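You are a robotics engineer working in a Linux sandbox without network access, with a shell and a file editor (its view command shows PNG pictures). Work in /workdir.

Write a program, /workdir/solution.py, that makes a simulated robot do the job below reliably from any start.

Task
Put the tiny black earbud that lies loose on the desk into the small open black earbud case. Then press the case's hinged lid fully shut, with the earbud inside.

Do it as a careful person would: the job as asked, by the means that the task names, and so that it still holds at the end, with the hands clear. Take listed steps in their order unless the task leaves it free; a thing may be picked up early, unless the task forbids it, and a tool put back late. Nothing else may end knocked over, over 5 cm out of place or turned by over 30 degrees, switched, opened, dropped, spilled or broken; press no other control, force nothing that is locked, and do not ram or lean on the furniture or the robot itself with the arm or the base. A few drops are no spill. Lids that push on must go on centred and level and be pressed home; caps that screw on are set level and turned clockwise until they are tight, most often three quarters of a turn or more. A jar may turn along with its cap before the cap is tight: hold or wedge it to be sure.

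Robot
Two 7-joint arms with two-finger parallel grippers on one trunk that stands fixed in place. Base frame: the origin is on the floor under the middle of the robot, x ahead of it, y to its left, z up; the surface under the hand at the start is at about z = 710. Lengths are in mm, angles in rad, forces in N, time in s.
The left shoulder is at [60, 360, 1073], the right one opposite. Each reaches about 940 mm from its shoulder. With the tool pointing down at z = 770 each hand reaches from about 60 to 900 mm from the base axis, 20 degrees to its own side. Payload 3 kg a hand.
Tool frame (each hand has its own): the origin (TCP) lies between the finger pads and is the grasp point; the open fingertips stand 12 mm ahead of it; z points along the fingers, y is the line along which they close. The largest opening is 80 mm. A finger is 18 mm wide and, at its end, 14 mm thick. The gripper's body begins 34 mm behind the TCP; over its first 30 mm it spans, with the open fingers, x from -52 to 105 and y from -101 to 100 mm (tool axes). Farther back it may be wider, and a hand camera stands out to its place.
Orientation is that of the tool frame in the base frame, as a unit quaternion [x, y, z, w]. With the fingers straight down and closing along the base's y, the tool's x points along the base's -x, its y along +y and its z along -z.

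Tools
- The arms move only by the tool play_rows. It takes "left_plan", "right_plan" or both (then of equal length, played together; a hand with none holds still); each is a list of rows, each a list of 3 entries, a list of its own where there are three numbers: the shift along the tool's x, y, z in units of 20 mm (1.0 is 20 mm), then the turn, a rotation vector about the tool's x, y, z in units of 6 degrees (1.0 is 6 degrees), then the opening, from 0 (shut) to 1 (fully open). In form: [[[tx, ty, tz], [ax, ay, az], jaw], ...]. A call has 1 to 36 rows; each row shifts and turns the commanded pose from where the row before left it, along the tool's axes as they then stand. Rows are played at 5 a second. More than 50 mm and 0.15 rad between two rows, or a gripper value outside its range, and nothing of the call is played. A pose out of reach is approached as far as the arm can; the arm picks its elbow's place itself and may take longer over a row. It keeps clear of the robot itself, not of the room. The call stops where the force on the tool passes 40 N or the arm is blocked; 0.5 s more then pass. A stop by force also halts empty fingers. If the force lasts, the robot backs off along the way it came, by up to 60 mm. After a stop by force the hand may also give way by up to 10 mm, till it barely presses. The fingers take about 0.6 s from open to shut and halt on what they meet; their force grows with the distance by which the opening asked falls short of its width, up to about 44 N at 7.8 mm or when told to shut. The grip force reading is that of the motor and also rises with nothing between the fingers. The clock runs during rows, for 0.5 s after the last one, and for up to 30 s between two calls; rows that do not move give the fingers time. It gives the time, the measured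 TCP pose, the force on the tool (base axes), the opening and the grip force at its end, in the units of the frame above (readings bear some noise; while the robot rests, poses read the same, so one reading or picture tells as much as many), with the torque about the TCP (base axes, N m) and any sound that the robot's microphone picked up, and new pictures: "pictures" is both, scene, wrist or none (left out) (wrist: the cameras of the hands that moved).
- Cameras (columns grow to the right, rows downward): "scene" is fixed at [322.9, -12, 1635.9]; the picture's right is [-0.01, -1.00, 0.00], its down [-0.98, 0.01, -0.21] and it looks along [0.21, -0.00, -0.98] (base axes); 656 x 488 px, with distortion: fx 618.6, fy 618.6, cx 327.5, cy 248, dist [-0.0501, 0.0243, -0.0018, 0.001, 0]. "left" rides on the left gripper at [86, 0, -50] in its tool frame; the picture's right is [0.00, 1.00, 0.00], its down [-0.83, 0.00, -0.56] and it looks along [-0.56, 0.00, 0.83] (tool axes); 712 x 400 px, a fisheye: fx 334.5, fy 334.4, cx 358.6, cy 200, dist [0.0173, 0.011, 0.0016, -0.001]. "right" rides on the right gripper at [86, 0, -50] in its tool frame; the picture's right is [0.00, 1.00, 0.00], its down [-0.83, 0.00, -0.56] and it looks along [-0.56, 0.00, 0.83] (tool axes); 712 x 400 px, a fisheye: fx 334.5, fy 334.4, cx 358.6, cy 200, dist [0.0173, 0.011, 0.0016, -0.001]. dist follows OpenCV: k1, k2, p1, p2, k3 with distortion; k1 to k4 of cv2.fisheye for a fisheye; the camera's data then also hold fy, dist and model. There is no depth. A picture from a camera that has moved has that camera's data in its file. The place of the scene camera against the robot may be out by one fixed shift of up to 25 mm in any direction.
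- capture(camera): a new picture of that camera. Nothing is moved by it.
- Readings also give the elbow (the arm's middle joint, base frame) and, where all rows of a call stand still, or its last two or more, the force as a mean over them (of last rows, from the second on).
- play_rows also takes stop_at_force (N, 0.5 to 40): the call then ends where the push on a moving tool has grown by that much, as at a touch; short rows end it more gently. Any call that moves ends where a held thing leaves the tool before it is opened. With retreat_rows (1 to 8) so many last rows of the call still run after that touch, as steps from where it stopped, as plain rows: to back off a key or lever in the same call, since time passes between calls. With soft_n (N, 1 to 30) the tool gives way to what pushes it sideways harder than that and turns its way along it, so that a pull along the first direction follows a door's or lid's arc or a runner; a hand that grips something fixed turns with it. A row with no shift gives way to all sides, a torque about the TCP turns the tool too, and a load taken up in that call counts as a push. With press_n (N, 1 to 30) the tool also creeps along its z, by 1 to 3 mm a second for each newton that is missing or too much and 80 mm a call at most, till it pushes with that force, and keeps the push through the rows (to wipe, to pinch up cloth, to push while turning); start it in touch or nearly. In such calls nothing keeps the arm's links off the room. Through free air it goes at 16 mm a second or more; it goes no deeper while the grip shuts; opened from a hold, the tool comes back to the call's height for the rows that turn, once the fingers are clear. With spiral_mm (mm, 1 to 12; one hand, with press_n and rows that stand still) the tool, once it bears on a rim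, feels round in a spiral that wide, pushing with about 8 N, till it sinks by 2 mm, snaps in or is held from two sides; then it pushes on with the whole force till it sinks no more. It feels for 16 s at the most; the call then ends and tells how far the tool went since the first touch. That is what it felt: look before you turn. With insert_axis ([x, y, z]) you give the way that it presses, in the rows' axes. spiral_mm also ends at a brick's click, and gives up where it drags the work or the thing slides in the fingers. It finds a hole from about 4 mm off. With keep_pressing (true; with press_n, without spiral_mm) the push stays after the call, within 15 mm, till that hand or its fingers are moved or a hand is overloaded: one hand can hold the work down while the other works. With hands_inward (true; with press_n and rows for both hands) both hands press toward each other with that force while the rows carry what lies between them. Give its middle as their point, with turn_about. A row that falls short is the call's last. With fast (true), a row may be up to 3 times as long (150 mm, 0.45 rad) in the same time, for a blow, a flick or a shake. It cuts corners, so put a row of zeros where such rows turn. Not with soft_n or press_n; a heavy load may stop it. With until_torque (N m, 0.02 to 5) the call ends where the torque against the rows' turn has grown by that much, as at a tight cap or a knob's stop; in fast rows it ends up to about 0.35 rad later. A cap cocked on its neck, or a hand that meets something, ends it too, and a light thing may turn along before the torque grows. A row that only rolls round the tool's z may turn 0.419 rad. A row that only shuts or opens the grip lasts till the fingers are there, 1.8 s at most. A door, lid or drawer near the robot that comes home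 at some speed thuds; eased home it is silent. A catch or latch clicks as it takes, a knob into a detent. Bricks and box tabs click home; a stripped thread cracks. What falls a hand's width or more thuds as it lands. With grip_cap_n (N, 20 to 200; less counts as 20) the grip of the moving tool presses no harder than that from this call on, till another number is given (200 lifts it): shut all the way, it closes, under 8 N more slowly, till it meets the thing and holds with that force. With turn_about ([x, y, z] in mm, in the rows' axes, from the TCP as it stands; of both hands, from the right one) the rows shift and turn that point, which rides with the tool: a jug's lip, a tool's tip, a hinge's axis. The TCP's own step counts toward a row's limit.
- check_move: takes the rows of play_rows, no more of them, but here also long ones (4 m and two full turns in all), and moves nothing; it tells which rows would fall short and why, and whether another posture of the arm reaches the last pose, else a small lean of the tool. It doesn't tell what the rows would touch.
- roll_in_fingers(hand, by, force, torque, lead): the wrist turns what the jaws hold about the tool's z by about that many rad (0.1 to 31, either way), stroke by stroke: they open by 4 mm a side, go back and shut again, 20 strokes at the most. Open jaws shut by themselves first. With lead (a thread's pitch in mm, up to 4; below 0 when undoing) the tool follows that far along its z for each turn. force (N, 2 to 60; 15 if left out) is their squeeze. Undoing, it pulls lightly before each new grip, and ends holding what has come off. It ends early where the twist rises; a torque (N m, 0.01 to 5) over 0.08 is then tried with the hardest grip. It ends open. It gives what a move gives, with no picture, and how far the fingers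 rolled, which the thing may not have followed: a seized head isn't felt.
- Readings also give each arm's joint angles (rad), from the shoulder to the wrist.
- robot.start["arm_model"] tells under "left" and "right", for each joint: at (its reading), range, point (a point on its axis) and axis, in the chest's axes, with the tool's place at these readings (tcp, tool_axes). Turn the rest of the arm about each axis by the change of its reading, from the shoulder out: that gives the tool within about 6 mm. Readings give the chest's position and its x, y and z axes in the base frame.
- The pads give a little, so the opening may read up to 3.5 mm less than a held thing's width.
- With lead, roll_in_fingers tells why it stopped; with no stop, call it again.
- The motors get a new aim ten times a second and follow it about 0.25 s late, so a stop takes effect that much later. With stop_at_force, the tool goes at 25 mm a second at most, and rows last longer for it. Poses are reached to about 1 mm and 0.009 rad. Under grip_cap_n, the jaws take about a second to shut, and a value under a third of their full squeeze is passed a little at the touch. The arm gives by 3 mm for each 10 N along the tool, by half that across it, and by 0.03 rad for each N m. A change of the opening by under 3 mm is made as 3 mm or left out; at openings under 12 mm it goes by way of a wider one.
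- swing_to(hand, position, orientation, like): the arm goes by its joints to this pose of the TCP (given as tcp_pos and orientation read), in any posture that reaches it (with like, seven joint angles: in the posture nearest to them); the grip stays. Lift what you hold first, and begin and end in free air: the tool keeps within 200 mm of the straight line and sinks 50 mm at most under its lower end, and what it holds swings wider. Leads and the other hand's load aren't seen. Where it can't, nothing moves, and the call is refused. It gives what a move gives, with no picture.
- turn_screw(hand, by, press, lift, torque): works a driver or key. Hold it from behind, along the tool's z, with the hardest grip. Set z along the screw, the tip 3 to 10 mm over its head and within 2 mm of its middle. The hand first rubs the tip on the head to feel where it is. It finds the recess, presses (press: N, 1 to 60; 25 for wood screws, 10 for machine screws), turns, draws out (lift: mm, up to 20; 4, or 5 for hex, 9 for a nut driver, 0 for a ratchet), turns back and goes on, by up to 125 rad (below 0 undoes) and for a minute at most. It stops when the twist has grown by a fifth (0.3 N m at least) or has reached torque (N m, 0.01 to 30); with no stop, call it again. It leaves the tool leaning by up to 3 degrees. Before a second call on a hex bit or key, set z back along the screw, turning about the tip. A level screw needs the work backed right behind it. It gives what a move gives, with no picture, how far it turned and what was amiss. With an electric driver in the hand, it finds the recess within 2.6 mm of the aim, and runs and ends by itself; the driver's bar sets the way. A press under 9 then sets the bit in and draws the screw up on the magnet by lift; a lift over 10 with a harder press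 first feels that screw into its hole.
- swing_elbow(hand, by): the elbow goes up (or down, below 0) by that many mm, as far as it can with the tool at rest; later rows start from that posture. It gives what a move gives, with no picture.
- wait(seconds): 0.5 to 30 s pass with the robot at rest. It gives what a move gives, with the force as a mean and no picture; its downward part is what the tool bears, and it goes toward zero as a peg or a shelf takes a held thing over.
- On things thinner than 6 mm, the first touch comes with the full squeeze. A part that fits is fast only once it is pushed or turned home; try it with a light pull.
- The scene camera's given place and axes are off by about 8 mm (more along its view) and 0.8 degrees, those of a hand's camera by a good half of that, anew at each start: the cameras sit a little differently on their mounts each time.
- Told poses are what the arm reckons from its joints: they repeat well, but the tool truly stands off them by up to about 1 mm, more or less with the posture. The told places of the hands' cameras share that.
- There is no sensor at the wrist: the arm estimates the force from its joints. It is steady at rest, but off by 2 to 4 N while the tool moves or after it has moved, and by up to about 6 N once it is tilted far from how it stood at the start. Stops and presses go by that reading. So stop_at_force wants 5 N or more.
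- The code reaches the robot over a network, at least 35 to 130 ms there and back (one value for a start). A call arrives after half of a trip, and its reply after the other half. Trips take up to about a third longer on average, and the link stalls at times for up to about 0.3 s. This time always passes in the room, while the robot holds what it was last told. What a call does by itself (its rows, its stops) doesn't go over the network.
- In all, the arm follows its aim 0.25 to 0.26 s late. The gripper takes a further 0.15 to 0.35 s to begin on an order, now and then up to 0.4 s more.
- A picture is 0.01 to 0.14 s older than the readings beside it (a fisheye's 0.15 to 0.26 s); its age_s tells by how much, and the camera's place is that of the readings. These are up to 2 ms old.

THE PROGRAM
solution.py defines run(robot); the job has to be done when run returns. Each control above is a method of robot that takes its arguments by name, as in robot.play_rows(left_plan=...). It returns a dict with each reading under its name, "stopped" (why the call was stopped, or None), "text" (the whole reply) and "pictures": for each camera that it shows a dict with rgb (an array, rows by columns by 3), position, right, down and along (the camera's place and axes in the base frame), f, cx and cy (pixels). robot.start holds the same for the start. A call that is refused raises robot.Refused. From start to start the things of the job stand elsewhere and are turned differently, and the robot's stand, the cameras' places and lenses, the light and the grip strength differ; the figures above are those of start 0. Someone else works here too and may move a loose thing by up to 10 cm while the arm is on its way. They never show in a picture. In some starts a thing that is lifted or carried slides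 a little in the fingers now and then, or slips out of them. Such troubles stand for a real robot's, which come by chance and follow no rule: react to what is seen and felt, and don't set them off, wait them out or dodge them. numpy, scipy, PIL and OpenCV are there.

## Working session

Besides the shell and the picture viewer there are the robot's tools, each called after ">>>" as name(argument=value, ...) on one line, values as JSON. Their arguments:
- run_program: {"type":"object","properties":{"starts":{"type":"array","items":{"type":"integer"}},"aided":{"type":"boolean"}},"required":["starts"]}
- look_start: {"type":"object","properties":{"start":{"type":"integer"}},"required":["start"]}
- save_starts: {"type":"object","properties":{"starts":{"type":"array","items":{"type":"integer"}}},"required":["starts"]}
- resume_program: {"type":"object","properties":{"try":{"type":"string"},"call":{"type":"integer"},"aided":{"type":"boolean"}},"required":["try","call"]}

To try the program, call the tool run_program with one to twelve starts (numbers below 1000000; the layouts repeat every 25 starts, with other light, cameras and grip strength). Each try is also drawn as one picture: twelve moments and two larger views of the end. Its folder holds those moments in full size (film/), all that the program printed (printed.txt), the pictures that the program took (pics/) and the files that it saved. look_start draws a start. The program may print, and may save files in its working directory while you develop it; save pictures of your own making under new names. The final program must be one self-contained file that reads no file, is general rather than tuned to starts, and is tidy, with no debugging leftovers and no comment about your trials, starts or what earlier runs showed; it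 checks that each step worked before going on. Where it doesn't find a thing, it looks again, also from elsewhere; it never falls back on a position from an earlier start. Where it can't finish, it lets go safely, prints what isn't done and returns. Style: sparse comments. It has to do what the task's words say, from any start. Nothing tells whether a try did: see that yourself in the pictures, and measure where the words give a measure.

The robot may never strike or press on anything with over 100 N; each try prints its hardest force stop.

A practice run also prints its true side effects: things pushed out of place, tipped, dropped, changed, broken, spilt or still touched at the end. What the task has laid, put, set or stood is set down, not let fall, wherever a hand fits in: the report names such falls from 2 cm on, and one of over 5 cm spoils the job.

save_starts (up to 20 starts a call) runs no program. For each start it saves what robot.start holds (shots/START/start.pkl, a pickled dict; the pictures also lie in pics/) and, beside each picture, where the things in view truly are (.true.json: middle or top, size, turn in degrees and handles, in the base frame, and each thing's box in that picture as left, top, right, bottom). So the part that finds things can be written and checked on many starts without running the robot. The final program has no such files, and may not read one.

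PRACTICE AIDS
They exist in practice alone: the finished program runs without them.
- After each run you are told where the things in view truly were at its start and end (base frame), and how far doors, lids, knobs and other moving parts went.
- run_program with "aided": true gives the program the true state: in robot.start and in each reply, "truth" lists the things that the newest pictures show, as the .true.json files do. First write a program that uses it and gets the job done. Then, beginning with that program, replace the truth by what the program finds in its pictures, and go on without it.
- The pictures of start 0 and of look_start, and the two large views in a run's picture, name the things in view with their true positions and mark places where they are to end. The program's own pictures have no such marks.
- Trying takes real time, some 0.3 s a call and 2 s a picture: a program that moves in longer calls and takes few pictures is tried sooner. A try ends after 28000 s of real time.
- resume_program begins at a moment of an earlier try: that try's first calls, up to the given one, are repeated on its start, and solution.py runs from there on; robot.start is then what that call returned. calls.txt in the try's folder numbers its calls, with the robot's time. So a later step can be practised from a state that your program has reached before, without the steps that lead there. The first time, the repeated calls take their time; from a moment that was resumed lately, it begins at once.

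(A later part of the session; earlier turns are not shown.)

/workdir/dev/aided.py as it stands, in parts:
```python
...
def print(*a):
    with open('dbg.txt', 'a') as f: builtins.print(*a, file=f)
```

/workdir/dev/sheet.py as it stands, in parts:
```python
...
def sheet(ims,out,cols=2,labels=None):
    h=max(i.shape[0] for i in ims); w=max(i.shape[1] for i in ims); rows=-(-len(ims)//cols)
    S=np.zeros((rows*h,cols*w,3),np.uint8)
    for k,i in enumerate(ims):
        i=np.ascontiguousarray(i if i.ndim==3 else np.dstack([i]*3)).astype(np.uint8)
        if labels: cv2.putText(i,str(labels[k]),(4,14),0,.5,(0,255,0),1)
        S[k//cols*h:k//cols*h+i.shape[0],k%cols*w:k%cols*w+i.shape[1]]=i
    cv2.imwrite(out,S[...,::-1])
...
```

```bash
cd /workdir && cat src/d_plan.py
```

```text
# ---------------------------------------------------------------- strokes: a few poses that do one thing, with a cost

def corners(strokes):
    return np.swapaxes(strokes, 0, 1)


def steps(strokes, step=7):
    """The poses along the strokes, last first."""
    return np.concatenate([between(corners(strokes), step)[::-1], strokes[None, :, 0]])


def keeps(poses, *rules):
    """Which strokes, given as their poses step by step, obey every rule (gap, shape, margin)."""
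    clear = np.ones(poses.shape[1], bool)
    for step in poses:
        for gap, shape, margin in rules:
            clear[clear] = least(gap, shape, step[clear]) > margin
    return clear


def open_case_gap(points):
    return case_gap(points, np.array([0, 0, 0, 0, LID_OPEN]))


def dipping(goal, rise, slant=1):
    """Strokes that come down to the goal, along the fingers or (slant 0) upright."""
    down = tool_axes(goal)[..., 2]
    down[:, :2] *= np.reshape(slant, (-1, 1))
    return np.stack([shifted(goal, down * (rise / down[:, 2])[:, None]), goal], 1)


def tip_over(spot, height, yaw, pitch, side):
    """Poses with a fingertip's lowest part at that spot; side 0 is both fingers, shut."""
    poses = np.c_[np.zeros((len(yaw), 2)), height + tip_drop(pitch), yaw, pitch, 80 * np.abs(side)]
    tip = np.c_[-8.75 * np.sign(pitch), 47 * side, np.full(len(yaw), 12)]
    poses[:, :2] = spot - np.einsum("nij,nj->ni", tool_axes(poses), tip)[:, :2]
    return poses


def pick_strokes(bud):
    """Grips from all sides. Off centre, one finger sweeps the earbud to the other."""
    grips = np.array([(46, 0), (64, 16), (64, -16), (80, 22), (80, -22), (80, 27), (80, -27)])
    hovers = np.array([(0, 30, 0), (25, 25, 4), (-25, 25, 4), (40, 12, 9), (-40, 12, 9)])
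    yaw, pitch, grip, hover = combine(range(0, 360, 6), (-50, -40, -30, -25, -18, -10, 0, 10, 20, 28, 35, 41, 46),
                                      range(len(grips)), range(len(hovers))).T
    (opening, aside), (back, up, penalty) = grips[grip.astype(int)].T, hovers[hover.astype(int)].T
    goal = np.c_[bud[:2] + heading(yaw - 90) * aside[:, None], bud[2] + 1.5 + tip_drop(pitch), yaw, pitch, opening]
    cost = penalty + (pitch / 12) ** 2 + (aside / 7) ** 2 + (wrap(yaw - bud[3], 90) / 16) ** 2
    cost += np.abs(wrap(yaw - bud[3], 180)) / 45
    return np.stack([shifted(goal, np.c_[heading(yaw) * back[:, None], up]), goal], 1), cost


def held_bud(pitch):
    """The earbud's points in the tool frame after a grip at that pitch."""
    points = np.vstack([circle(BUD_RADIUS - inset, z, 8) for z, inset in ((0, 2), (3, 0.5), (BUD_HEIGHT - 3, 0.5))])
    return marked((points - [0, 0, 1.5 + tip_drop(pitch)]) @ tool_axes(np.array([0, 0, 0, 0, pitch])), 0)


@functools.cache
def insert_strokes(grip_pitch, width):
    """In the case's frame, each as deep as it can go: jaws that close along its length fit in."""
    cargo, found, costs = held_bud(grip_pitch), [], []
    left = combine(range(0, 360, 10), range(-42, 43, 6), (0, -12, 12))
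    for fall, across in combine((1, 5, 10, 14, 17.5, 21, 26, 31), (0, -2, 2)):
        yaw, pitch, along = left.T
        goal = np.c_[np.zeros((len(left), 3)), yaw, pitch, np.full(len(left), width)]
        points = placed(cargo, goal)
        goal[:, :2] = np.c_[along, 0 * along + across] - points[..., :2].mean(1)
        goal[:, 2] = CASE_FLOOR + fall + np.maximum(tip_drop(pitch) + 1.5, -points[..., 2].min(1))
        strokes = dipping(goal, max(CASE_RIM + 11 - CASE_FLOOR - fall, 6))
        fit = keeps(steps(strokes), (open_case_gap, FINGERS, 2), (open_case_gap, cargo, 0.8), (open_case_gap, PALM, 4))
        fit[fit] = keeps(steps(opened(strokes[fit], width + RELEASE)), (open_case_gap, FINGERS, 0.7))
        found.append(strokes[fit])
        costs.append(((pitch / 10) ** 2 + np.abs(along) / 3 + abs(across) + 1.3 * fall)[fit])
        left = left[~fit]
    return np.concatenate(found), np.concatenate(costs)


def lid_spot(length, depth, angle):
    """Where a point of the lid lies, that far from the hinge and from the lid's rim."""
    return HINGE + turn("x", -angle) @ [0, -length, depth]


@functools.cache
def shut_strokes(angle):
    """In the case's frame: a fingertip rides on the lid as it turns.

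    The hinge is too stiff for a level push, which would only slide the case. So an upright lid is
    drawn over by its top edge while the finger bears on it; after that it can be pressed down.
    """
    yaw, pitch, side, along = combine(range(0, 360, 10), range(-48, 49, 6), (0, 1, -1), (0, -10, 10)).T
    ahead, aside = np.abs(heading(yaw)).T
    sole = np.where(side, 7, 14) * ahead + 8.75 * aside * (pitch == 0)  # half the tip's lowest part, across the case
    if angle > UPRIGHT:
        spots = [lid_spot(LID_LENGTH, 6, stage) + [0, 0, 1] for stage in (angle, (angle + LEANING) / 2, LEANING)]
        back = -sole  # a load on the edge's far side would hold the lid open
    else:
        spots = [lid_spot(27, LID, stage) for stage in (angle, angle / 2, 0)]
        back = sole
    spots = [spots[0] + [0, 0, 16], *spots, spots[-1] * [1, 1, 0] + [0, 0, spots[0][2] + 8]]
    strokes = np.stack([tip_over(np.c_[along, across + back], height, yaw, pitch, side) for _, across, height in spots], 1)
    fit = keeps(corners(strokes), (open_case_gap, PALM, 4))
    cost = (pitch / 12) ** 2 + (14 - sole) / 2 + 4 * np.abs(side) + np.abs(along) / 3
    return strokes[fit], cost[fit]


def riding(pose, case, end):
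    """From above the lid: the poses that keep the fingertip on it, without slipping, till it stands at end."""
    poses, count = [], int((case[4] - end) / 5) + 2
    forward = np.r_[heading(case[3] - 90), 0] * np.radians(case[4] - end) / (count - 1)
    for angle in np.linspace(case[4], end, count):
        for _ in range(8):
            gaps = lid_gap(points := placed(TIP_SKIN, pose), [*case[:4], angle])
            pose = raised(pose, -gaps.min())
        poses.append(pose)
        pose = shifted(pose, forward * (points[gaps.argmin(), 2] - case[2] - CASE_RIM))
    return np.array(poses)


@functools.cache
def hook_strokes(along):
    """In the case's frame: one finger dips into it, that far from its middle."""
    found, costs = [], []
    left = combine(range(0, 360, 10), range(-48, 49, 6), (1, -1), (0, 1))
    for depth, inward, across in combine((9, 6), (0, 4), (0, -4, 4)):
        yaw, pitch, side, slant = left.T
        goal = tip_over(np.array([along - np.sign(along) * inward, across]), CASE_RIM - depth, yaw, pitch, side)
        strokes = dipping(goal, depth + 7, slant)
        fit = keeps(steps(strokes), (open_case_gap, FINGERS, 2.2))
        fit[fit] = keeps(corners(strokes[fit]), (open_case_gap, PALM, 6))
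        found.append(strokes[fit])
        costs.append(((pitch / 12) ** 2 + inward / 2 + abs(across) / 2 + 9 - depth)[fit])
        left = left[~fit]
    return np.concatenate(found), np.concatenate(costs)


@functools.cache
def clasp_strokes():
    """In the case's frame: grips on the shut case, across it or end to end."""
    side, skew, pitch, along, slant = combine(range(0, 360, 90), (0, -12, 12, -24, 24), range(-48, 49, 6),
                                              (0, -9, 9, -16, 16), (1, 0, 2)).T
    endwise = side % 180 > 0
    goal = np.c_[along, 0 * along, 3 + tip_drop(pitch), side + skew, pitch, np.where(endwise, 80, 58)]
    strokes = dipping(goal, CASE_RIM + LID + 4, slant)
    fit = np.where(endwise, along == 0, np.abs(skew) < 20) & ((pitch != 0) | (slant == 1))
    fit[fit] = keeps(steps(strokes[fit]), (functools.partial(case_gap, case=np.zeros(5)), HAND, 4))
    cost = (pitch / 14) ** 2 + np.abs(along) / 3 + 8 * endwise + np.abs(skew) / 2 + np.abs(slant - 1)
    return strokes[fit], cost[fit]


def view_strokes(target, yaw, distance, slant):
    """Poses from which the hand's camera has the target in the middle of its picture."""
    swing, tilt, scale = combine(range(-60, 61, 15), range(-25, 16, 5), (0.85, 1, 1.15)).T
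    poses = np.c_[np.zeros((len(swing), 3)), yaw + swing, 34 - slant + tilt, np.zeros(len(swing))]
    sight = [86, 0, -50] + np.outer(scale * distance, [-0.56, 0, 0.83])
    poses[:, :3] = target - np.einsum("nij,nj->ni", tool_axes(poses), sight)
    return poses[:, None], np.abs(swing) + np.abs(tilt) + 100 * np.abs(scale - 1)


def stray(places, home):
    """How far out of place a thing is; 1 is the most that it may be."""
    return np.maximum(np.linalg.norm(places[..., :2] - home[:2], axis=-1) / 50, np.abs(wrap(places[..., 3] - home[3])) / 30)


def trailed(case, along, pulls, count=12):
    """The places that the case passes while a finger inside draws it along; it swings in behind the finger."""
    places, step = [np.tile(case, (len(pulls), 1))], pulls * (1 - 6 / np.linalg.norm(pulls, axis=1, keepdims=True)) / count
    for _ in range(count):
        place = places[-1].copy()
        lever = along * heading(place[:, 3])
        place[:, 3] += np.degrees(lever[:, 0] * step[:, 1] - lever[:, 1] * step[:, 0]) / (along ** 2 + 25 ** 2)
        place[:, :2] += lever + step - along * heading(place[:, 3])
        places.append(place)
    return np.array(places)


# ---------------------------------------------------------------- planning

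def cheapest(graph):
    """The nodes on the cheapest way from the first to the last, or None."""
    before = sparse.csgraph.dijkstra(graph, indices=0, return_predecessors=True)[1]
    chain = [len(before) - 1]
    while chain[-1] > 0:
        chain.append(before[chain[-1]])
    return np.array(chain[::-1]) if chain[-1] == 0 else None


def shunned(poses, faults):
    return 5.0 ** (span(poses[:, None], faults) < 55).sum(1)


class Planner:
    """Chooses strokes and routes for one arm among the furniture, the case and the earbud."""

    MARGINS = np.array([ROOMY, 11.0])

    def __init__(self, arm, room, case, bud, grip=None, daring=False):
        self.arm, self.room, self.case, self.bud, self.grip = arm, room, case, bud, grip
        self.daring = daring
        self.shape = HAND if grip is None else np.vstack([HAND, held_bud(grip[0])])

    def case_gap(self, points):
        return np.full(points.shape[:-1], 99.0) if self.case is None else case_gap(points, self.case)

    def bud_gap(self, points):
        return np.full(points.shape[:-1], 99.0) if self.bud is None else bud_gap(points, self.bud)

    def gaps(self, poses):
        """For each pose, its distance from the furniture and from all else."""
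        points = placed(self.shape, poses)
        low = points[..., 2] < DESK + 75
        others = np.full(low.shape, 99.0)
        others[low] = np.min([gap(points[low]) for gap in (self.room.ground_gap, self.case_gap, self.bud_gap)], 0)
        return np.stack([self.room.gap(points).min(-1), others.min(-1)], -1)

    def rank(self, strokes, cost, fits=None, tight=None, count=6):
        """The best few strokes that are safe and within reach, as (cost, stroke)."""
        tight = tight or (GRAZING if self.daring else TIGHT)
        strokes = self.arm.unwrapped(strokes)
        travel = span(self.arm.pose, strokes[:, 0])
        cost = cost + (0.01 if self.grip is None else 0.03) * travel + 2 * (travel > 12)
        order = np.argsort(cost)
        order = order[self.arm.within_reach(strokes[order]).all(1)]
        best = []
        for batch in np.array_split(order, len(order) // 400 + 1):
            if not len(batch) or len(best) >= count and best[-1][0] < cost[batch[0]]:
                break
            batch = batch[keeps(corners(strokes[batch]), (self.room.gap, PALM[::6], tight),
                                (self.room.gap, self.shape, tight), (self.room.ground_gap, PALM, 6))]
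            if len(batch) and fits:
                batch = batch[fits(strokes[batch])]
            if len(batch):
                room = least(self.room.gap, self.shape, steps(strokes[batch], 14)).min(0)
                slack = self.arm.slack(self.room, corners(strokes[batch]), jump=True).min(0)
                total = cost[batch] + 2 * np.maximum(ROOMY - room, 0) + 30 * np.maximum(0.2 - slack, 0)
                good = (room > tight) & (slack > 0)
                best = sorted(best + list(zip(total[good], batch[good])))[:count]
        return [(total, strokes[number]) for total, number in best]

    def rates(self, poses, limits):
        """What a mm of travel costs: more where it is tight, high when laden or low when not."""
        gaps = np.concatenate([self.gaps(part) for part in np.array_split(poses, len(poses) // 200 + 1)])
        height = poses[:, 2] - DESK
        extra = np.maximum(95 - height, 0) / 40 if self.grip is None else np.maximum(height - 50, 0) / 5
        extra += ((np.maximum(self.MARGINS - gaps, 0) / [3.5, 3]) ** 2).sum(-1)
        return np.where((gaps < limits).any(-1), BARRED, 1 + extra)

    def tolls(self, a, b, limits, faults):
        """What straight legs cost."""
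        poses = np.linspace(a, b, 12).reshape(-1, 6)
        return span(a, b) * (self.rates(poses, limits) * shunned(poses, faults)).reshape(12, -1).mean(0)

    def scatter(self, start, goal, count):
        """Random poses round the straight way, between the start and the goal."""
        share = RANDOM.uniform(-0.3, 1.3, (count, 1)).clip(0, 1)
        spread = RANDOM.choice([12, 25, 50, 100], (count, 1)) * [1, 1, 1, 0.3, 0.12, 0]
        spread[::2, 2] *= 1.3 if self.grip is None else 0.15
        poses = start + share * (goal - start) + RANDOM.normal(size=(count, 6)) * spread
        return np.vstack([start, poses[self.arm.within_reach(poses) & (poses[:, 2] > DESK + 15)], goal])

    def route(self, stroke, count):
        """A cheap free path to the stroke's start over so many random poses, as (cost, path), or None."""
        start, goal, faults = self.arm.pose, stroke[0], np.zeros((0, 6))
        limits = np.minimum(self.gaps(np.array([start, goal])).min(0) - 1, [TIGHT + 2, 5])
        nodes = self.scatter(start, goal, count)
        rate = self.rates(nodes, limits)
        nodes, rate = nodes[rate < BARRED], rate[rate < BARRED]
        length, near = spatial.KDTree(nodes * SPAN).query(nodes * SPAN, min(20, len(nodes)))
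        graph = sparse.csr_array(((length * (1 + length / 60) * (rate[:, None] + rate[near]) / 2).ravel(),
                                  (np.repeat(range(len(nodes)), near.shape[1]), near.ravel())))
        graph = graph.maximum(graph.T)
        for _ in range(150):
            chain = cheapest(graph)
            if chain is None or len(faults) > min(count, 6):
                return None
            a, b = chain[:-1], chain[1:]
            barred = self.tolls(nodes[a], nodes[b], limits, faults[:0]) > BARRED / 12
            if barred.any():
                graph[a[barred], b[barred]] = np.inf
                continue
            i, j = np.triu_indices(len(chain), 1)
            i, j = np.array([i, j])[:, (j - i < 3) | (i % 2 + j % 2 == 0) | (j == len(chain) - 1)]
            shortcuts = 25 + self.tolls(nodes[chain[i]], nodes[chain[j]], limits, faults)
            path = nodes[chain[cheapest(sparse.csr_array((shortcuts, (i, j)), (len(chain),) * 2))]]
            poses, whole = between(path, 6), np.concatenate([path[1:], stroke[1:]])
            rates, slack = self.rates(poses, limits - 1), self.arm.slack(self.room, whole[:, None])[:, 0]
            bad = np.concatenate([poses[rates == BARRED], between([start, *whole], 25)[slack <= 0]])
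            if not len(bad):
                return rates.mean() * span(path[:-1], path[1:]).sum(), path[1:]
            faults = np.vstack([faults, bad[len(bad) // 2]])
            graph.data *= shunned(nodes, faults[-1:])[graph.indices]
        return None

    def picks(self):
        def fits(strokes):
            closing = [strokes[:, -1] * [1, 1, 1, 1, 1, share] for share in (0.7, 0.45, 0.2)]
            return keeps(np.concatenate([closing, steps(strokes, 12)]),
                         (self.room.ground_gap, FINGERS, 1.2), (self.case_gap, HAND, 4))

        strokes, cost = pick_strokes(self.bud)
        spot = strokes[:, -1, :3]
        good = (self.room.level(spot) == self.bud[2]) & (self.room.from_edge(spot) > 8)
        return self.rank(strokes[good], cost[good], fits)

    def inserts(self, **options):
        strokes, cost = insert_strokes(*self.grip or (0, 17))
        return self.rank(attach(strokes, self.case), cost, **options)

    def shuts(self, **options):
        strokes, cost = shut_strokes(round(self.case[4] / 4) * 4)
        return self.rank(attach(strokes, self.case), cost, **options)

    def returns(self, home):
        """Strokes that lift the shut case a little and set it down near that place."""
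        shifts = np.vstack([circle(radius, 0, count) for radius, count in ((0, 1), (14, 6), (26, 10), (35, 14))])
        spot, twist = combine(range(len(shifts)), (0, -10, 10, -19, 19)).T
        shifts = shifts[spot.astype(int)]
        goals = np.c_[home[:3] + shifts, self.case[3] + wrap(home[3] - self.case[3]) + twist]
        miss = (np.linalg.norm(shifts, axis=1) / 11) ** 2 + (twist / 7) ** 2
        good = self.passable(np.array([np.broadcast_to(home[:4], goals.shape), goals]))
        grips, cost = clasp_strokes()
        first = attach(grips, self.case)
        fit = self.arm.within_reach(first).all(1) & keeps(corners(first), (self.room.gap, HAND, GRAZING))
        grips, cost, first = grips[fit], cost[fit], first[fit]
        lasts = [attach(grips, goal)[:, ::-1] for goal in goals[good]]
        strokes = [np.concatenate([first, raised(first[:, 1:], 8), raised(last[:, :1], 8), last], 1) for last in lasts]
        return self.rank(np.concatenate(strokes), np.add.outer(miss[good], cost).ravel())

    def workable(self, tight):
        """Whether what is left to do can be done with the case where it stands."""
        jobs = (self.shuts,) if self.bud is None and self.grip is None else (self.inserts, self.shuts)
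        return all(job(tight=tight, count=1) for job in jobs)

    def pulls(self, worker, home):
        """Strokes that draw the case to where the worker's hand can get at it, or at least toward there.

        Each comes as (cost, stroke, the case's place after it).
        """
        length, direction = combine(range(30, 211, 15), range(0, 360, 12)).T
        pulls = heading(direction) * length[:, None]
        tracks = {along: trailed(self.case, along, pulls) for along in (-16, 16)}
        found = []
        for along, track in tracks.items():
            sky = np.array([self.room.sky(place) for place in track[-1]])
            tried = []
            extra = length / 8 + 15 * (stray(track[-1], home) > 0.72)
            useful = np.flatnonzero(self.passable(track) & (sky > 45))
            for i in useful[np.argsort(extra[useful])]:
                if len(tried) < 5 and all(np.linalg.norm(pulls[i] - pulls[j]) > 25 for j in tried):
                    if Planner(worker, self.room, track[-1, i], self.bud).workable(17):
                        tried.append(i)
                        found += self.hooks(along, pulls[i], track[:, i], extra[i])
        if not found or min(entry[0] for entry in found) > 65:
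            bay = self.room.bay()
            remote = lambda places: np.linalg.norm(places[..., None, :2] - bay, axis=-1).min(-1)
            for along, track in tracks.items():
                left = remote(track[-1])
                useful = np.flatnonzero(self.passable(track) & (left < remote(self.case) - 15) & (length < 100))
                tried = []
                for i in useful[np.argsort((left + length / 2)[useful])]:
                    if len(tried) < 8 and all(np.linalg.norm(pulls[i] - pulls[j]) > 22 for j in tried):
                        tried.append(i)
                        found += self.hooks(along, pulls[i], track[:, i], 45 + (left[i] + length[i]) / 8)
        return sorted(found, key=lambda entry: entry[0])[:8]

    def passable(self, track):
        """Which of the case's tracks stay away from the desk's and the mat's edges and from other things."""
        turned = np.concatenate([heading(track[..., 3]), 0 * track[..., :1]], -1)
        tips = track[..., :3] + np.multiply.outer([-16, 16], turned)
        clear = True
        for gap, margin in ((self.room.from_edge, 28), (self.room.from_mat_edge, 28), (self.bud_gap, 42), (self.room.gap, 35)):
            gaps = gap(tips).min(0)
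            clear &= (gaps > np.minimum(margin, gaps[0] - 1)).all(0)
        return clear

    def hooks(self, along, pull, track, extra):
        def fits(strokes):
            clear = keeps(steps(strokes, 15), (self.room.ground_gap, FINGERS, 3), (self.bud_gap, HAND, 4))
            for share, place in zip(np.linspace(0, 1, len(track))[2::2], track[2::2]):
                poses = strokes[None, clear, 1] + share * np.r_[pull, 0, 0, 0, 0]
                lid = functools.partial(lid_gap, case=place)
                clear[clear] = keeps(poses, (lid, PALM, 5), (lid, FINGERS, 0))
            return clear

        strokes, cost = hook_strokes(along)
        strokes = attach(strokes, self.case)
        strokes = np.concatenate([strokes, shifted(strokes[:, ::-1], np.r_[pull, 0])], 1)
        cost = cost + extra + abs(track[-1, 3] - track[0, 3]) / 8
        return [(*entry, track[-1]) for entry in self.rank(strokes, cost, fits, count=2)]
```

```bash
cd /workdir && cat src/e_job.py dev/aided.py dev/fake.py dev/vl.py dev/c1.py dev/c3.py dev/build.sh dev/sheet.py
```

```text
# ---------------------------------------------------------------- the job

class Job:
    def __init__(self, robot):
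        self.robot = robot
        self.arms = [Arm(robot, "right"), Arm(robot, "left")]
        self.room = self.case = self.bud = self.grip = None
        self.stowed = False
        self.way_back = []

    def planner(self, arm=None, daring=False):
        return Planner(arm or self.arm, self.room, self.case, self.bud, self.grip, daring)

    def options(self, rank, arm=None):
        return rank(self.planner(arm)) or [(cost + 100, *rest) for cost, *rest in rank(self.planner(arm, daring=True))]

    def go(self, what, ranked):
        """Travel to the start of the best stroke that has a route."""
        planner = self.planner()
        for entry in ranked:
            length = span(self.arm.pose, entry[1][0])
            routes = [(0, entry[1][:1])] if length < 12 else []
            for count, fair in ((0, 0), (2500, 1.7), (25000, 4)):
                if not routes or min(route[0] for route in routes) > fair * (length + 60):
                    routes += filter(None, [planner.route(entry[1], count)])
            if routes:
                if length > 12: print(what, [(round(r[0]), len(r[1])) for r in routes], round(length))
                self.way_back = []
                self.arm.move(*min(routes, key=lambda route: route[0])[1], step=22)
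                return entry
        raise OutOfReach(f"no safe way to {what}")

    def park(self):
        poses = np.array([[[*self.arm.home[:3], yaw, 0, 80]] for yaw in range(0, 360, 45)])
        self.go("draw back", self.planner().rank(poses, np.abs(wrap(poses[:, 0, 3])) / 10))

    def use(self, arm):
        if arm is not self.arm:
            self.park()
            self.arm = arm
            self.ready()

    def best_arm(self, what, rank):
        costs = [min([entry[0] + 8 * (arm is not self.arm) for entry in self.options(rank, arm)] or [np.inf]) for arm in self.arms]
        if np.isinf(min(costs)):
            raise OutOfReach(f"neither hand can {what}")
        return self.arms[int(np.argmin(costs))]

    def visit(self, target, yaw, distance, slant, opening=80):
        strokes, cost = view_strokes(target, yaw, distance, slant)
        high = keeps(corners(strokes), (self.room.ground_gap, HAND, 70))
        self.go("look", self.planner().rank(opened(strokes[high], opening), cost[high], tight=30))
        return self.look()

    def approach(self, what, kind, rank):
        """Hover at the start of a stroke that was planned from a look taken right there."""
        for attempt in range(5):
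            before = self.arm.pose
            entry = self.go(what, self.options(rank))
            if attempt and span(before, self.arm.pose) < 20:
                self.way_back = [self.arm.pose]
                return entry
            self.check(kind)
        raise Retry(f"the {kind} does not stay put")

    def make_room(self, worker):
        """Draw the case into the open if the worker's hand can't get at it where it stands."""
        for _ in range(4):
            if self.planner(worker).workable(12):
                return
            rank = lambda planner: planner.pulls(worker, self.home)
            try:
                self.use(self.best_arm("draw the case out", rank))
            except OutOfReach:
                if self.planner(worker, daring=True).workable(GRAZING):
                    return
                raise
            _, (_, hook, end, way_out), case = self.approach("draw the case out", "case", rank)
            self.arm.move(hook, stop_at_force=10)
            self.way_back = []
            self.arm.move(end, way_out)
            self.case = case
            self.check("case")
        raise Retry("the case is still hard to get at")

    def pick(self):
        _, (hover, goal) = self.approach("grip the earbud", "bud", Planner.picks)
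        self.arm.move(goal, stop_at_force=10)
        width = self.arm.squeeze()
        if not 9 < width < 22:
            raise Retry("the earbud is not between the fingers")
        self.grip, self.bud = (goal[4], round(width)), None
        self.arm.move(opened(hover, width))

    def insert(self):
        _, (hover, goal) = self.approach("put the earbud in", "case", Planner.inserts)
        self.arm.move(goal, stop_at_force=8)
        width = self.arm.read("width")
        if width < 8:
            raise Retry("the earbud slipped out")
        self.arm.release(width + RELEASE)
        self.grip, self.stowed = None, True
        self.arm.move(opened(hover, width + RELEASE))
        self.check("case")

    def feel(self, pose):
        """Come down on a surface expected at this pose; returns how much higher it lies."""
        self.arm.move(raised(pose, 3), step=4, hold=2)
        unloaded = self.arm.read("ft_force")[2]
        for depth in np.arange(0, 5, 0.8):
            self.arm.move(raised(pose, -depth), step=1.5, hold=2)
            rise = self.arm.read("tcp_pos")[2] - pose[2]
            print('feel %.1f %.1f %.1f' % (depth, rise, self.arm.read("ft_force")[2] - unloaded))
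            if rise + depth > 1 and self.arm.read("ft_force")[2] - unloaded > 2.5:
                return rise
        raise Retry("the finger did not meet the lid")

    def shut(self):
        _, stroke = self.approach("shut the lid", "case", Planner.shuts)
        if self.case[4] > UPRIGHT:
            arc = riding(stroke[0], self.case, LEANING)
            arc = raised(arc, self.feel(arc[0]))
            arc[:, 2] -= np.interp(np.linspace(self.case[4], LEANING, len(arc)), [55, 68, 78], [0.8, 1.5, 2.6])
            heard = self.arm.move(arc[0], hold=2) + self.arm.move(*arc, step=2)
            self.case[4] = LEANING
        else:
            arc = riding(stroke[0], self.case, 0)
            heard = self.arm.move(raised(arc[0], 3), *raised(arc, -1), raised(arc[-1], -2.5), step=3, hold=2)
            self.case[4] = 0
        print(heard, self.arm.read("ft_force"), (self.arm.read("tcp_pos") - arc[-1, :3]).round(1))
        self.arm.move(stroke[-1])
        self.check("case")

    def put_back(self):
        rank = lambda planner: planner.returns(self.home)
        self.use(self.best_arm("put the case back", rank))
        _, (_, grip, *carry, way_out) = self.approach("put the case back", "case", rank)
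        self.arm.move(grip, stop_at_force=10)
        self.arm.squeeze()
        self.arm.move(*carry[:-1])
        self.arm.move(carry[-1], stop_at_force=10)
        self.arm.release(grip[5])
        self.case[:4] = np.r_[to_world(to_local(self.case[:3], grip), carry[-1]), self.case[3] + carry[-1][3] - grip[3]]
        self.arm.move(way_out)
        self.check("case")

    def run(self):
        self.prepare()
        self.home = self.case.copy()
        carrier = self.best_arm("grip the earbud", Planner.picks)
        self.make_room(carrier)
        self.use(carrier)
        self.pick()
        self.insert()
        self.use(self.best_arm("shut the lid", Planner.shuts))
        for _ in range(4):
            self.shut()
            if self.case[4] < 2:
                break
        if stray(self.case, self.home) > 0.86:
            self.put_back()
        self.park()


# ---- dev: truth-based perception and recording
import pickle, time
LOG = []
def truth_of(reply):
    return {t['name']: t for t in reply.get('truth') or []}
class Aided(Job):
    def shoot(self, cam, tag):
        if cam != 'scene':
            self.arm.reply = self.robot.wait(seconds=0.5)
        r = self.robot.capture(camera=cam)
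        self.T = truth_of(r); self.known.update(self.T)
        LOG.append(dict(tag=tag, cam=cam, pic=r['pictures'][cam], read={k: v for k, v in self.arm.reply.items() if k not in ('pictures', 'arm_model', 'truth')}, truth=r.get('truth'),
                        known={k: self.known.get(k) for k in ('earbud', 'earbud case', 'earbud case lid')}, corner=getattr(self, 'corner', None), laden=self.grip is not None))
        c, l, e = (self.known.get(k) for k in ('earbud case', 'earbud case lid', 'earbud'))
        if tag in ('case', 'bud'): print(' ', tag, self.arm.pose.round(0), 'case', c['centre'], c['yaw'], c['tilt'], l['now'], 'bud', e['centre'], e['yaw'], e['tilt'])
    def look(self):
        self.shoot(self.arm.side, 'view')
    def update(self):
        c, l, e = (self.known.get(k) for k in ('earbud case', 'earbud case lid', 'earbud'))
        self.case = np.array([*c['centre'][:2], self.room.level(np.array(c['centre'])), c['yaw'], l['now']], float)
        if self.grip is None and not self.stowed:
            self.bud = np.array([*e['centre'][:2], self.room.level(np.array(e['centre'])), e['yaw']], float)
    def check(self, kind):
        self.shoot(self.arm.side, kind); self.update()
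    def prepare(self):
        self.known = truth_of(self.robot.start)
        for arm in self.arms:
            arm.move(arm.home, step=35)
        self.shoot('scene', 'scene')
        off = next(np.array(self.known[n]['centre'][:2]) - r for n, r in [('microphone', (564, 124)), ('microphone arm', (585, 246)), ('headset', (650, 385)), ('left ctrl key', (556, -296))] if n in self.known)
        self.corner = np.r_[np.round(off / 50) * 50 + [442.5, -92.5], DESK, 0]
        self.room = Room(self.corner); self.seen = set()
        self.ready()
    def ready(self):
        if self.arm.side in self.seen: return
        self.seen.add(self.arm.side)
        for target, heading, distance, slant, opening in (([120, 110, 0], 0, 400, 14, 44), ([130, 130, 0], 90, 320, 34, 10)):
            self.visit(to_world(np.array(target, float), self.corner), heading, distance, slant, opening)
        self.update()
def run(robot):
    t = time.process_time()
    try:
        Aided(robot).run()
    finally:
        print('cpu', round(time.process_time() - t, 1))
        pickle.dump(LOG, open('log.pkl', 'wb'))
import builtins
def print(*a):
    with open('dbg.txt', 'a') as f: builtins.print(*a, file=f)
"""Kinematic stand-in for the robot, to test planning offline."""
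import itertools, sys, pickle, json, time, numpy as np
from scipy.spatial.transform import Rotation as Rot
def load(parts):
    ns = {'__name__': 'sol'}
    exec(compile(''.join(open('/workdir/' + p).read() for p in parts), 'sol', 'exec'), ns)
    return ns
def layout(s):
    T = {}
    for c in ['left', 'right', 'scene']:
        for t in json.load(open(f'/workdir/shots/{s}/pics/000_{c}.true.json'))['things']: T[t['name']] = t
    if 'microphone' not in T:
        o = {9: (-100, 0)}.get(s % 25)
        if o: T['microphone'] = dict(name='microphone', centre=np.array([564 + o[0], 124 + o[1], 860]))
    return pickle.load(open(f'/workdir/shots/{s}/start.pkl', 'rb')), T
class Fake:
    class Refused(Exception): pass
    def __init__(s, S, start, T):
        s.start = dict(start, truth=list(T.values())); s.T = T; s.S = S; s.state = dict(start); s.arms = {h: S['Arm'](s, h) for h in ('left', 'right')}
        s.pose = {h: s.arms[h].measured() for h in s.arms}; s.held = None; s.rows = 0; s.trace = []; s.margin = 9
    def reply(s): return dict(s.state, text='', stopped=None, truth=list(s.T.values()), pictures={c: None for c in ('left', 'right', 'scene')})
    def wait(s, seconds): return s.reply()
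    def capture(s, camera): return s.reply()
    def play_rows(s, left_plan=None, right_plan=None, **kw):
        h = 'left' if left_plan else 'right'; a = s.arms[h]; p, R = s.pose[h]; q = np.array([s.state[h + '_joint angles']], float)
        for t, w, jaw in left_plan or right_plan:
            assert np.linalg.norm(t) * 20 <= 50 and np.radians(np.linalg.norm(w) * 6) <= .15, (t, w)
            s.rows += 1; p0, R0 = p, R
            p = p + R @ t * 20; R = R @ Rot.from_rotvec(np.array(w) * 6, degrees=True).as_matrix()
            for _ in range(3):
                tcp, ax, P, A = a.chain(q); J = np.concatenate([np.cross(A, tcp - P) / 1000, A], -1)[:, 0].T
                q = q + np.linalg.pinv(J) @ np.r_[(p - tcp[0]) / 1000, Rot.from_matrix(R @ ax[0].T).as_rotvec()]
            s.margin = min(s.margin, np.minimum(q - a.limits[:, 0], a.limits[:, 1] - q).min())
            c, e = s.T['earbud case'], s.T['earbud']; width = jaw * 80
            if jaw > 0: s.held = None
            elif 'grip_cap_n' in kw and s.held is None and s.T['earbud case lid']['now'] > 2:
                s.held = e; e['centre'] = np.array(e['centre']) - R[:, 1] * ((np.array(e['centre']) - p) @ R[:, 1])
            if s.held is not None:
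                t = s.held; t['centre'] = p + R @ R0.T @ (t['centre'] - p0); t['yaw'] += np.degrees(Rot.from_matrix(R @ R0.T).as_rotvec()[2]); width = 17
            s.state[h + '_width'] = width
            s.trace.append((h, np.r_[p, np.degrees(np.arctan2(-R[0, 1], R[1, 1])), np.degrees(np.arctan2(R[2, 0], -R[2, 2])), width], s.held is e))
        s.pose[h] = p, R; s.state.update({h + '_tcp_pos': p, h + '_orientation': Rot.from_matrix(R).as_quat(), h + '_joint angles': q[0]})
        return s.reply()
def teleporting(S):
    old = S['Aided'].check
    def check(self, kind):
        c = self.robot.T['earbud case']; c['centre'] = np.r_[self.case[:2], 720]; c['yaw'] = self.case[3]; self.robot.T['earbud case lid']['now'] = self.case[4]; old(self, kind)
    S['Aided'].check = check; S['Job'].feel = lambda self, pose: 0.
if __name__ == '__main__':
    np.set_printoptions(suppress=True, precision=1, linewidth=160)
    S = load(['src/a_geometry.py', 'src/c_arm.py', 'src/d_plan.py', 'src/e_job.py', 'dev/aided.py'])
    teleporting(S)
    S['print'] = (lambda *a: None) if '-q' in sys.argv else print
    for s in [int(a) for a in sys.argv[1:] if a != '-q']:
        st, T = layout(s); r = Fake(S, st, T); job = S['Aided'](r); t = time.time(); c0 = np.array(T['earbud case']['centre']); y0 = T['earbud case']['yaw']; res = 'ok'
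        try: job.run()
        except S['Retry'] as e: res = str(e)
        P = np.array([p for h, p, _ in r.trace]); Z = [p[2] for _, p, l in r.trace if l]
        print(s, res, 'room %.1f' % S['least'](job.room.gap, S['HAND'], P).min(), 'joint %.2f' % r.margin, 'rows', r.rows, 'arms', ''.join(k[0] for k, _ in itertools.groupby(h for h, _, _ in r.trace))[2:], 'fall %.0f' % (T['earbud']['centre'][2] - 719.5), 'carry z %.0f' % max(Z or [0]), 'case moved', (T['earbud case']['centre'] - c0)[:2], round(T['earbud case']['yaw'] - y0), 't %.0f' % (time.time() - t), flush=True)
import sys,pickle,glob,time,numpy as np,cv2
sys.path.insert(0,'/workdir/dev')
from sheet import sheet
from scipy.spatial.transform import Rotation as Rot
np.set_printoptions(suppress=True,precision=2,linewidth=200)
exec(''.join(open('/workdir/src/'+p).read() for p in ('a_geometry.py','b_vision.py')))
def load(run): return pickle.load(open(f'/workdir/runs/{run}/log.pkl','rb'))
def view_of(e,mount):
    h=e['cam']; r=e['read']
    return View(e['pic'],np.array(r[h+'_tcp_pos'],float),Rot.from_quat(r[h+'_orientation']).as_matrix(),float(r[h+'_width']),mount,bool(e['laden']))
def true_case(e):
    c,l=e['known']['earbud case'],e['known']['earbud case lid']; return np.array([*c['centre'][:2],c['centre'][2]-10,c['yaw'],l['now']],float)
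def true_bud(e):
    c=e['known']['earbud']; return np.array([*c['centre'][:2],710,c['yaw']],float)
def draw(e,v,things,g=.6):
    im=(255*(e['pic']['rgb']/255.)**g).astype(np.uint8).copy(); im[~v.clear,2]=160
    for o,p in things:
        for x,y in v.project(o(v,p)[0](p)): 
            if abs(x)<2000 and abs(y)<2000: cv2.circle(im,(int(x*16),int(y*16)),10,(0,255,0),-1,cv2.LINE_AA,4)
    return im
RUNS=sorted(p.split('/')[-2] for p in glob.glob('/workdir/runs/01[3-9]*/log.pkl'))
from vl import *
# mount from close views of the case alone, then where the pad edges and the mat lie
for run in RUNS:
    L=[e for e in load(run) if e['cam']=='right']; room=Room(L[0]['corner']); mount=np.zeros(6)
    c0=true_case(L[0]); E=[e for e in L if np.abs(true_case(e)-c0).max()<.5]
    V=[view_of(e,mount) for e in E]
    t=time.time()
    sh=combine(*[np.arange(-10,10.1,2)]*3); sc=0
    for v in V[:2]:
        p,n=pad_outline(v); sc=sc+np.nansum(contrast(v,p(0)-(sh@v.tool.T)[:,None],n,1.2,False),1)
    mount[:3]=sh[sc.argmax()]; m0=mount.copy()
    V=[view_of(e,mount) for e in E]
    _,corner,case=refine(V,[(pad_outline,np.zeros(0),np.zeros(0)),(mat_outline,room.corner,[5,5,0,1]),(case_outline,c0,[5,5,0,3,0])],(8,5,3,2,2),room.gap,True)
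    m1=mount.copy()
    c2,k2=refine(V,[(mat_outline,corner,[5,5,0,1]),(case_outline,case,[5,5,0,3,0])],(2,2),room.gap,True)
    print(run,len(E),m0[:3],m1,(corner-room.corner)[[0,1,3]],(case-c0)[[0,1,3]],'| no pads',mount-m1,(k2-c0)[[0,1,3]],round(time.time()-t,1),flush=True)
from vl import *
for run in RUNS:
    L=[e for e in load(run) if e['cam']=='right']; room=Room(L[0]['corner']); mount=np.zeros(6)
    V=[view_of(e,mount) for e in L]
    sh=combine(*[np.arange(-12,12.1,1.2)]*3); sc=0
    for v in V:
        p,n=pad_outline(v); sc=sc+np.nansum(contrast(v,p(0)-(sh@v.tool.T)[:,None],n,.8,False),1)
    mount[:3]=sh[sc.argmax()]; m0=mount.copy()
    refine(V,[(pad_outline,np.zeros(0),np.zeros(0))],(4,3,2),room.gap,True)
    print(run,m0[:3],mount)
    for v in V[:4]:
        p,n=pad_outline(v); px,ac,ok=v.edges(p(0),n,7); r=((px-v.project(p(0)))*ac).sum(1); r[~ok]=np.nan
        print('    ',v.opening,np.nanmedian(r.reshape(6,8),1).round(1))
#!/bin/bash
cd /workdir
case $1 in
 aided) cat src/a_geometry.py src/c_arm.py src/d_plan.py src/e_job.py dev/aided.py > solution.py;;
 rec) cat src/a_geometry.py src/b_vision.py src/c_arm.py src/d_plan.py src/e_job.py dev/rec.py > solution.py;;
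 final) cat src/a_geometry.py src/b_vision.py src/c_arm.py src/d_plan.py src/e_job.py > solution.py;;
esac
wc -l solution.py
import sys,pickle,cv2,numpy as np
def sheet(ims,out,cols=2,labels=None):
    h=max(i.shape[0] for i in ims); w=max(i.shape[1] for i in ims); rows=-(-len(ims)//cols)
    S=np.zeros((rows*h,cols*w,3),np.uint8)
    for k,i in enumerate(ims):
        i=np.ascontiguousarray(i if i.ndim==3 else np.dstack([i]*3)).astype(np.uint8)
        if labels: cv2.putText(i,str(labels[k]),(4,14),0,.5,(0,255,0),1)
        S[k//cols*h:k//cols*h+i.shape[0],k%cols*w:k%cols*w+i.shape[1]]=i
    cv2.imwrite(out,S[...,::-1])
if __name__=='__main__':
    L=pickle.load(open(f'/workdir/runs/{sys.argv[1]}/log.pkl','rb')); ks=[int(a) for a in sys.argv[2:]] or range(1,len(L))
    sheet([L[k]['pic']['rgb'].copy() for k in ks],'/tmp/sheet.png',2,[f"{k} {L[k]['tag']}" for k in ks])
```

```bash
cd /workdir && ls runs && python dev/sheet.py 015_start5 2>&1 | tail -1; ls runs/*/log.pkl | xargs -n1 dirname
```

```text
003_start23
004_start0
005_start24
006_start12
007_start0
007_start2
008_start0
008_start25
008_start50
009_start0
009_start25
009_start50
010_start0
010_start25
010_start50
010_start75
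011_start50
011_start75
012_start50
012_start75
013_start0
013_start10
013_start16
013_start19
013_start22
013_start3
014_start0
015_start0
015_start18
016_start21
016_start23
016_start5
016_start7
FileNotFoundError: [Errno 2] No such file or directory: '/workdir/runs/015_start5/log.pkl'
runs/004_start0
runs/005_start24
runs/006_start12
runs/007_start0
runs/007_start2
runs/013_start0
runs/013_start10
runs/013_start16
runs/013_start19
runs/013_start22
runs/013_start3
runs/014_start0
runs/015_start0
runs/015_start18
runs/016_start21
runs/016_start23
runs/016_start5
runs/016_start7
```

```bash
cd /workdir && python dev/sheet.py 016_start7 && python -c "
import cv2;print(cv2.imread('/tmp/sheet.png').shape)"
```

```text
(2000, 1424, 3)
```

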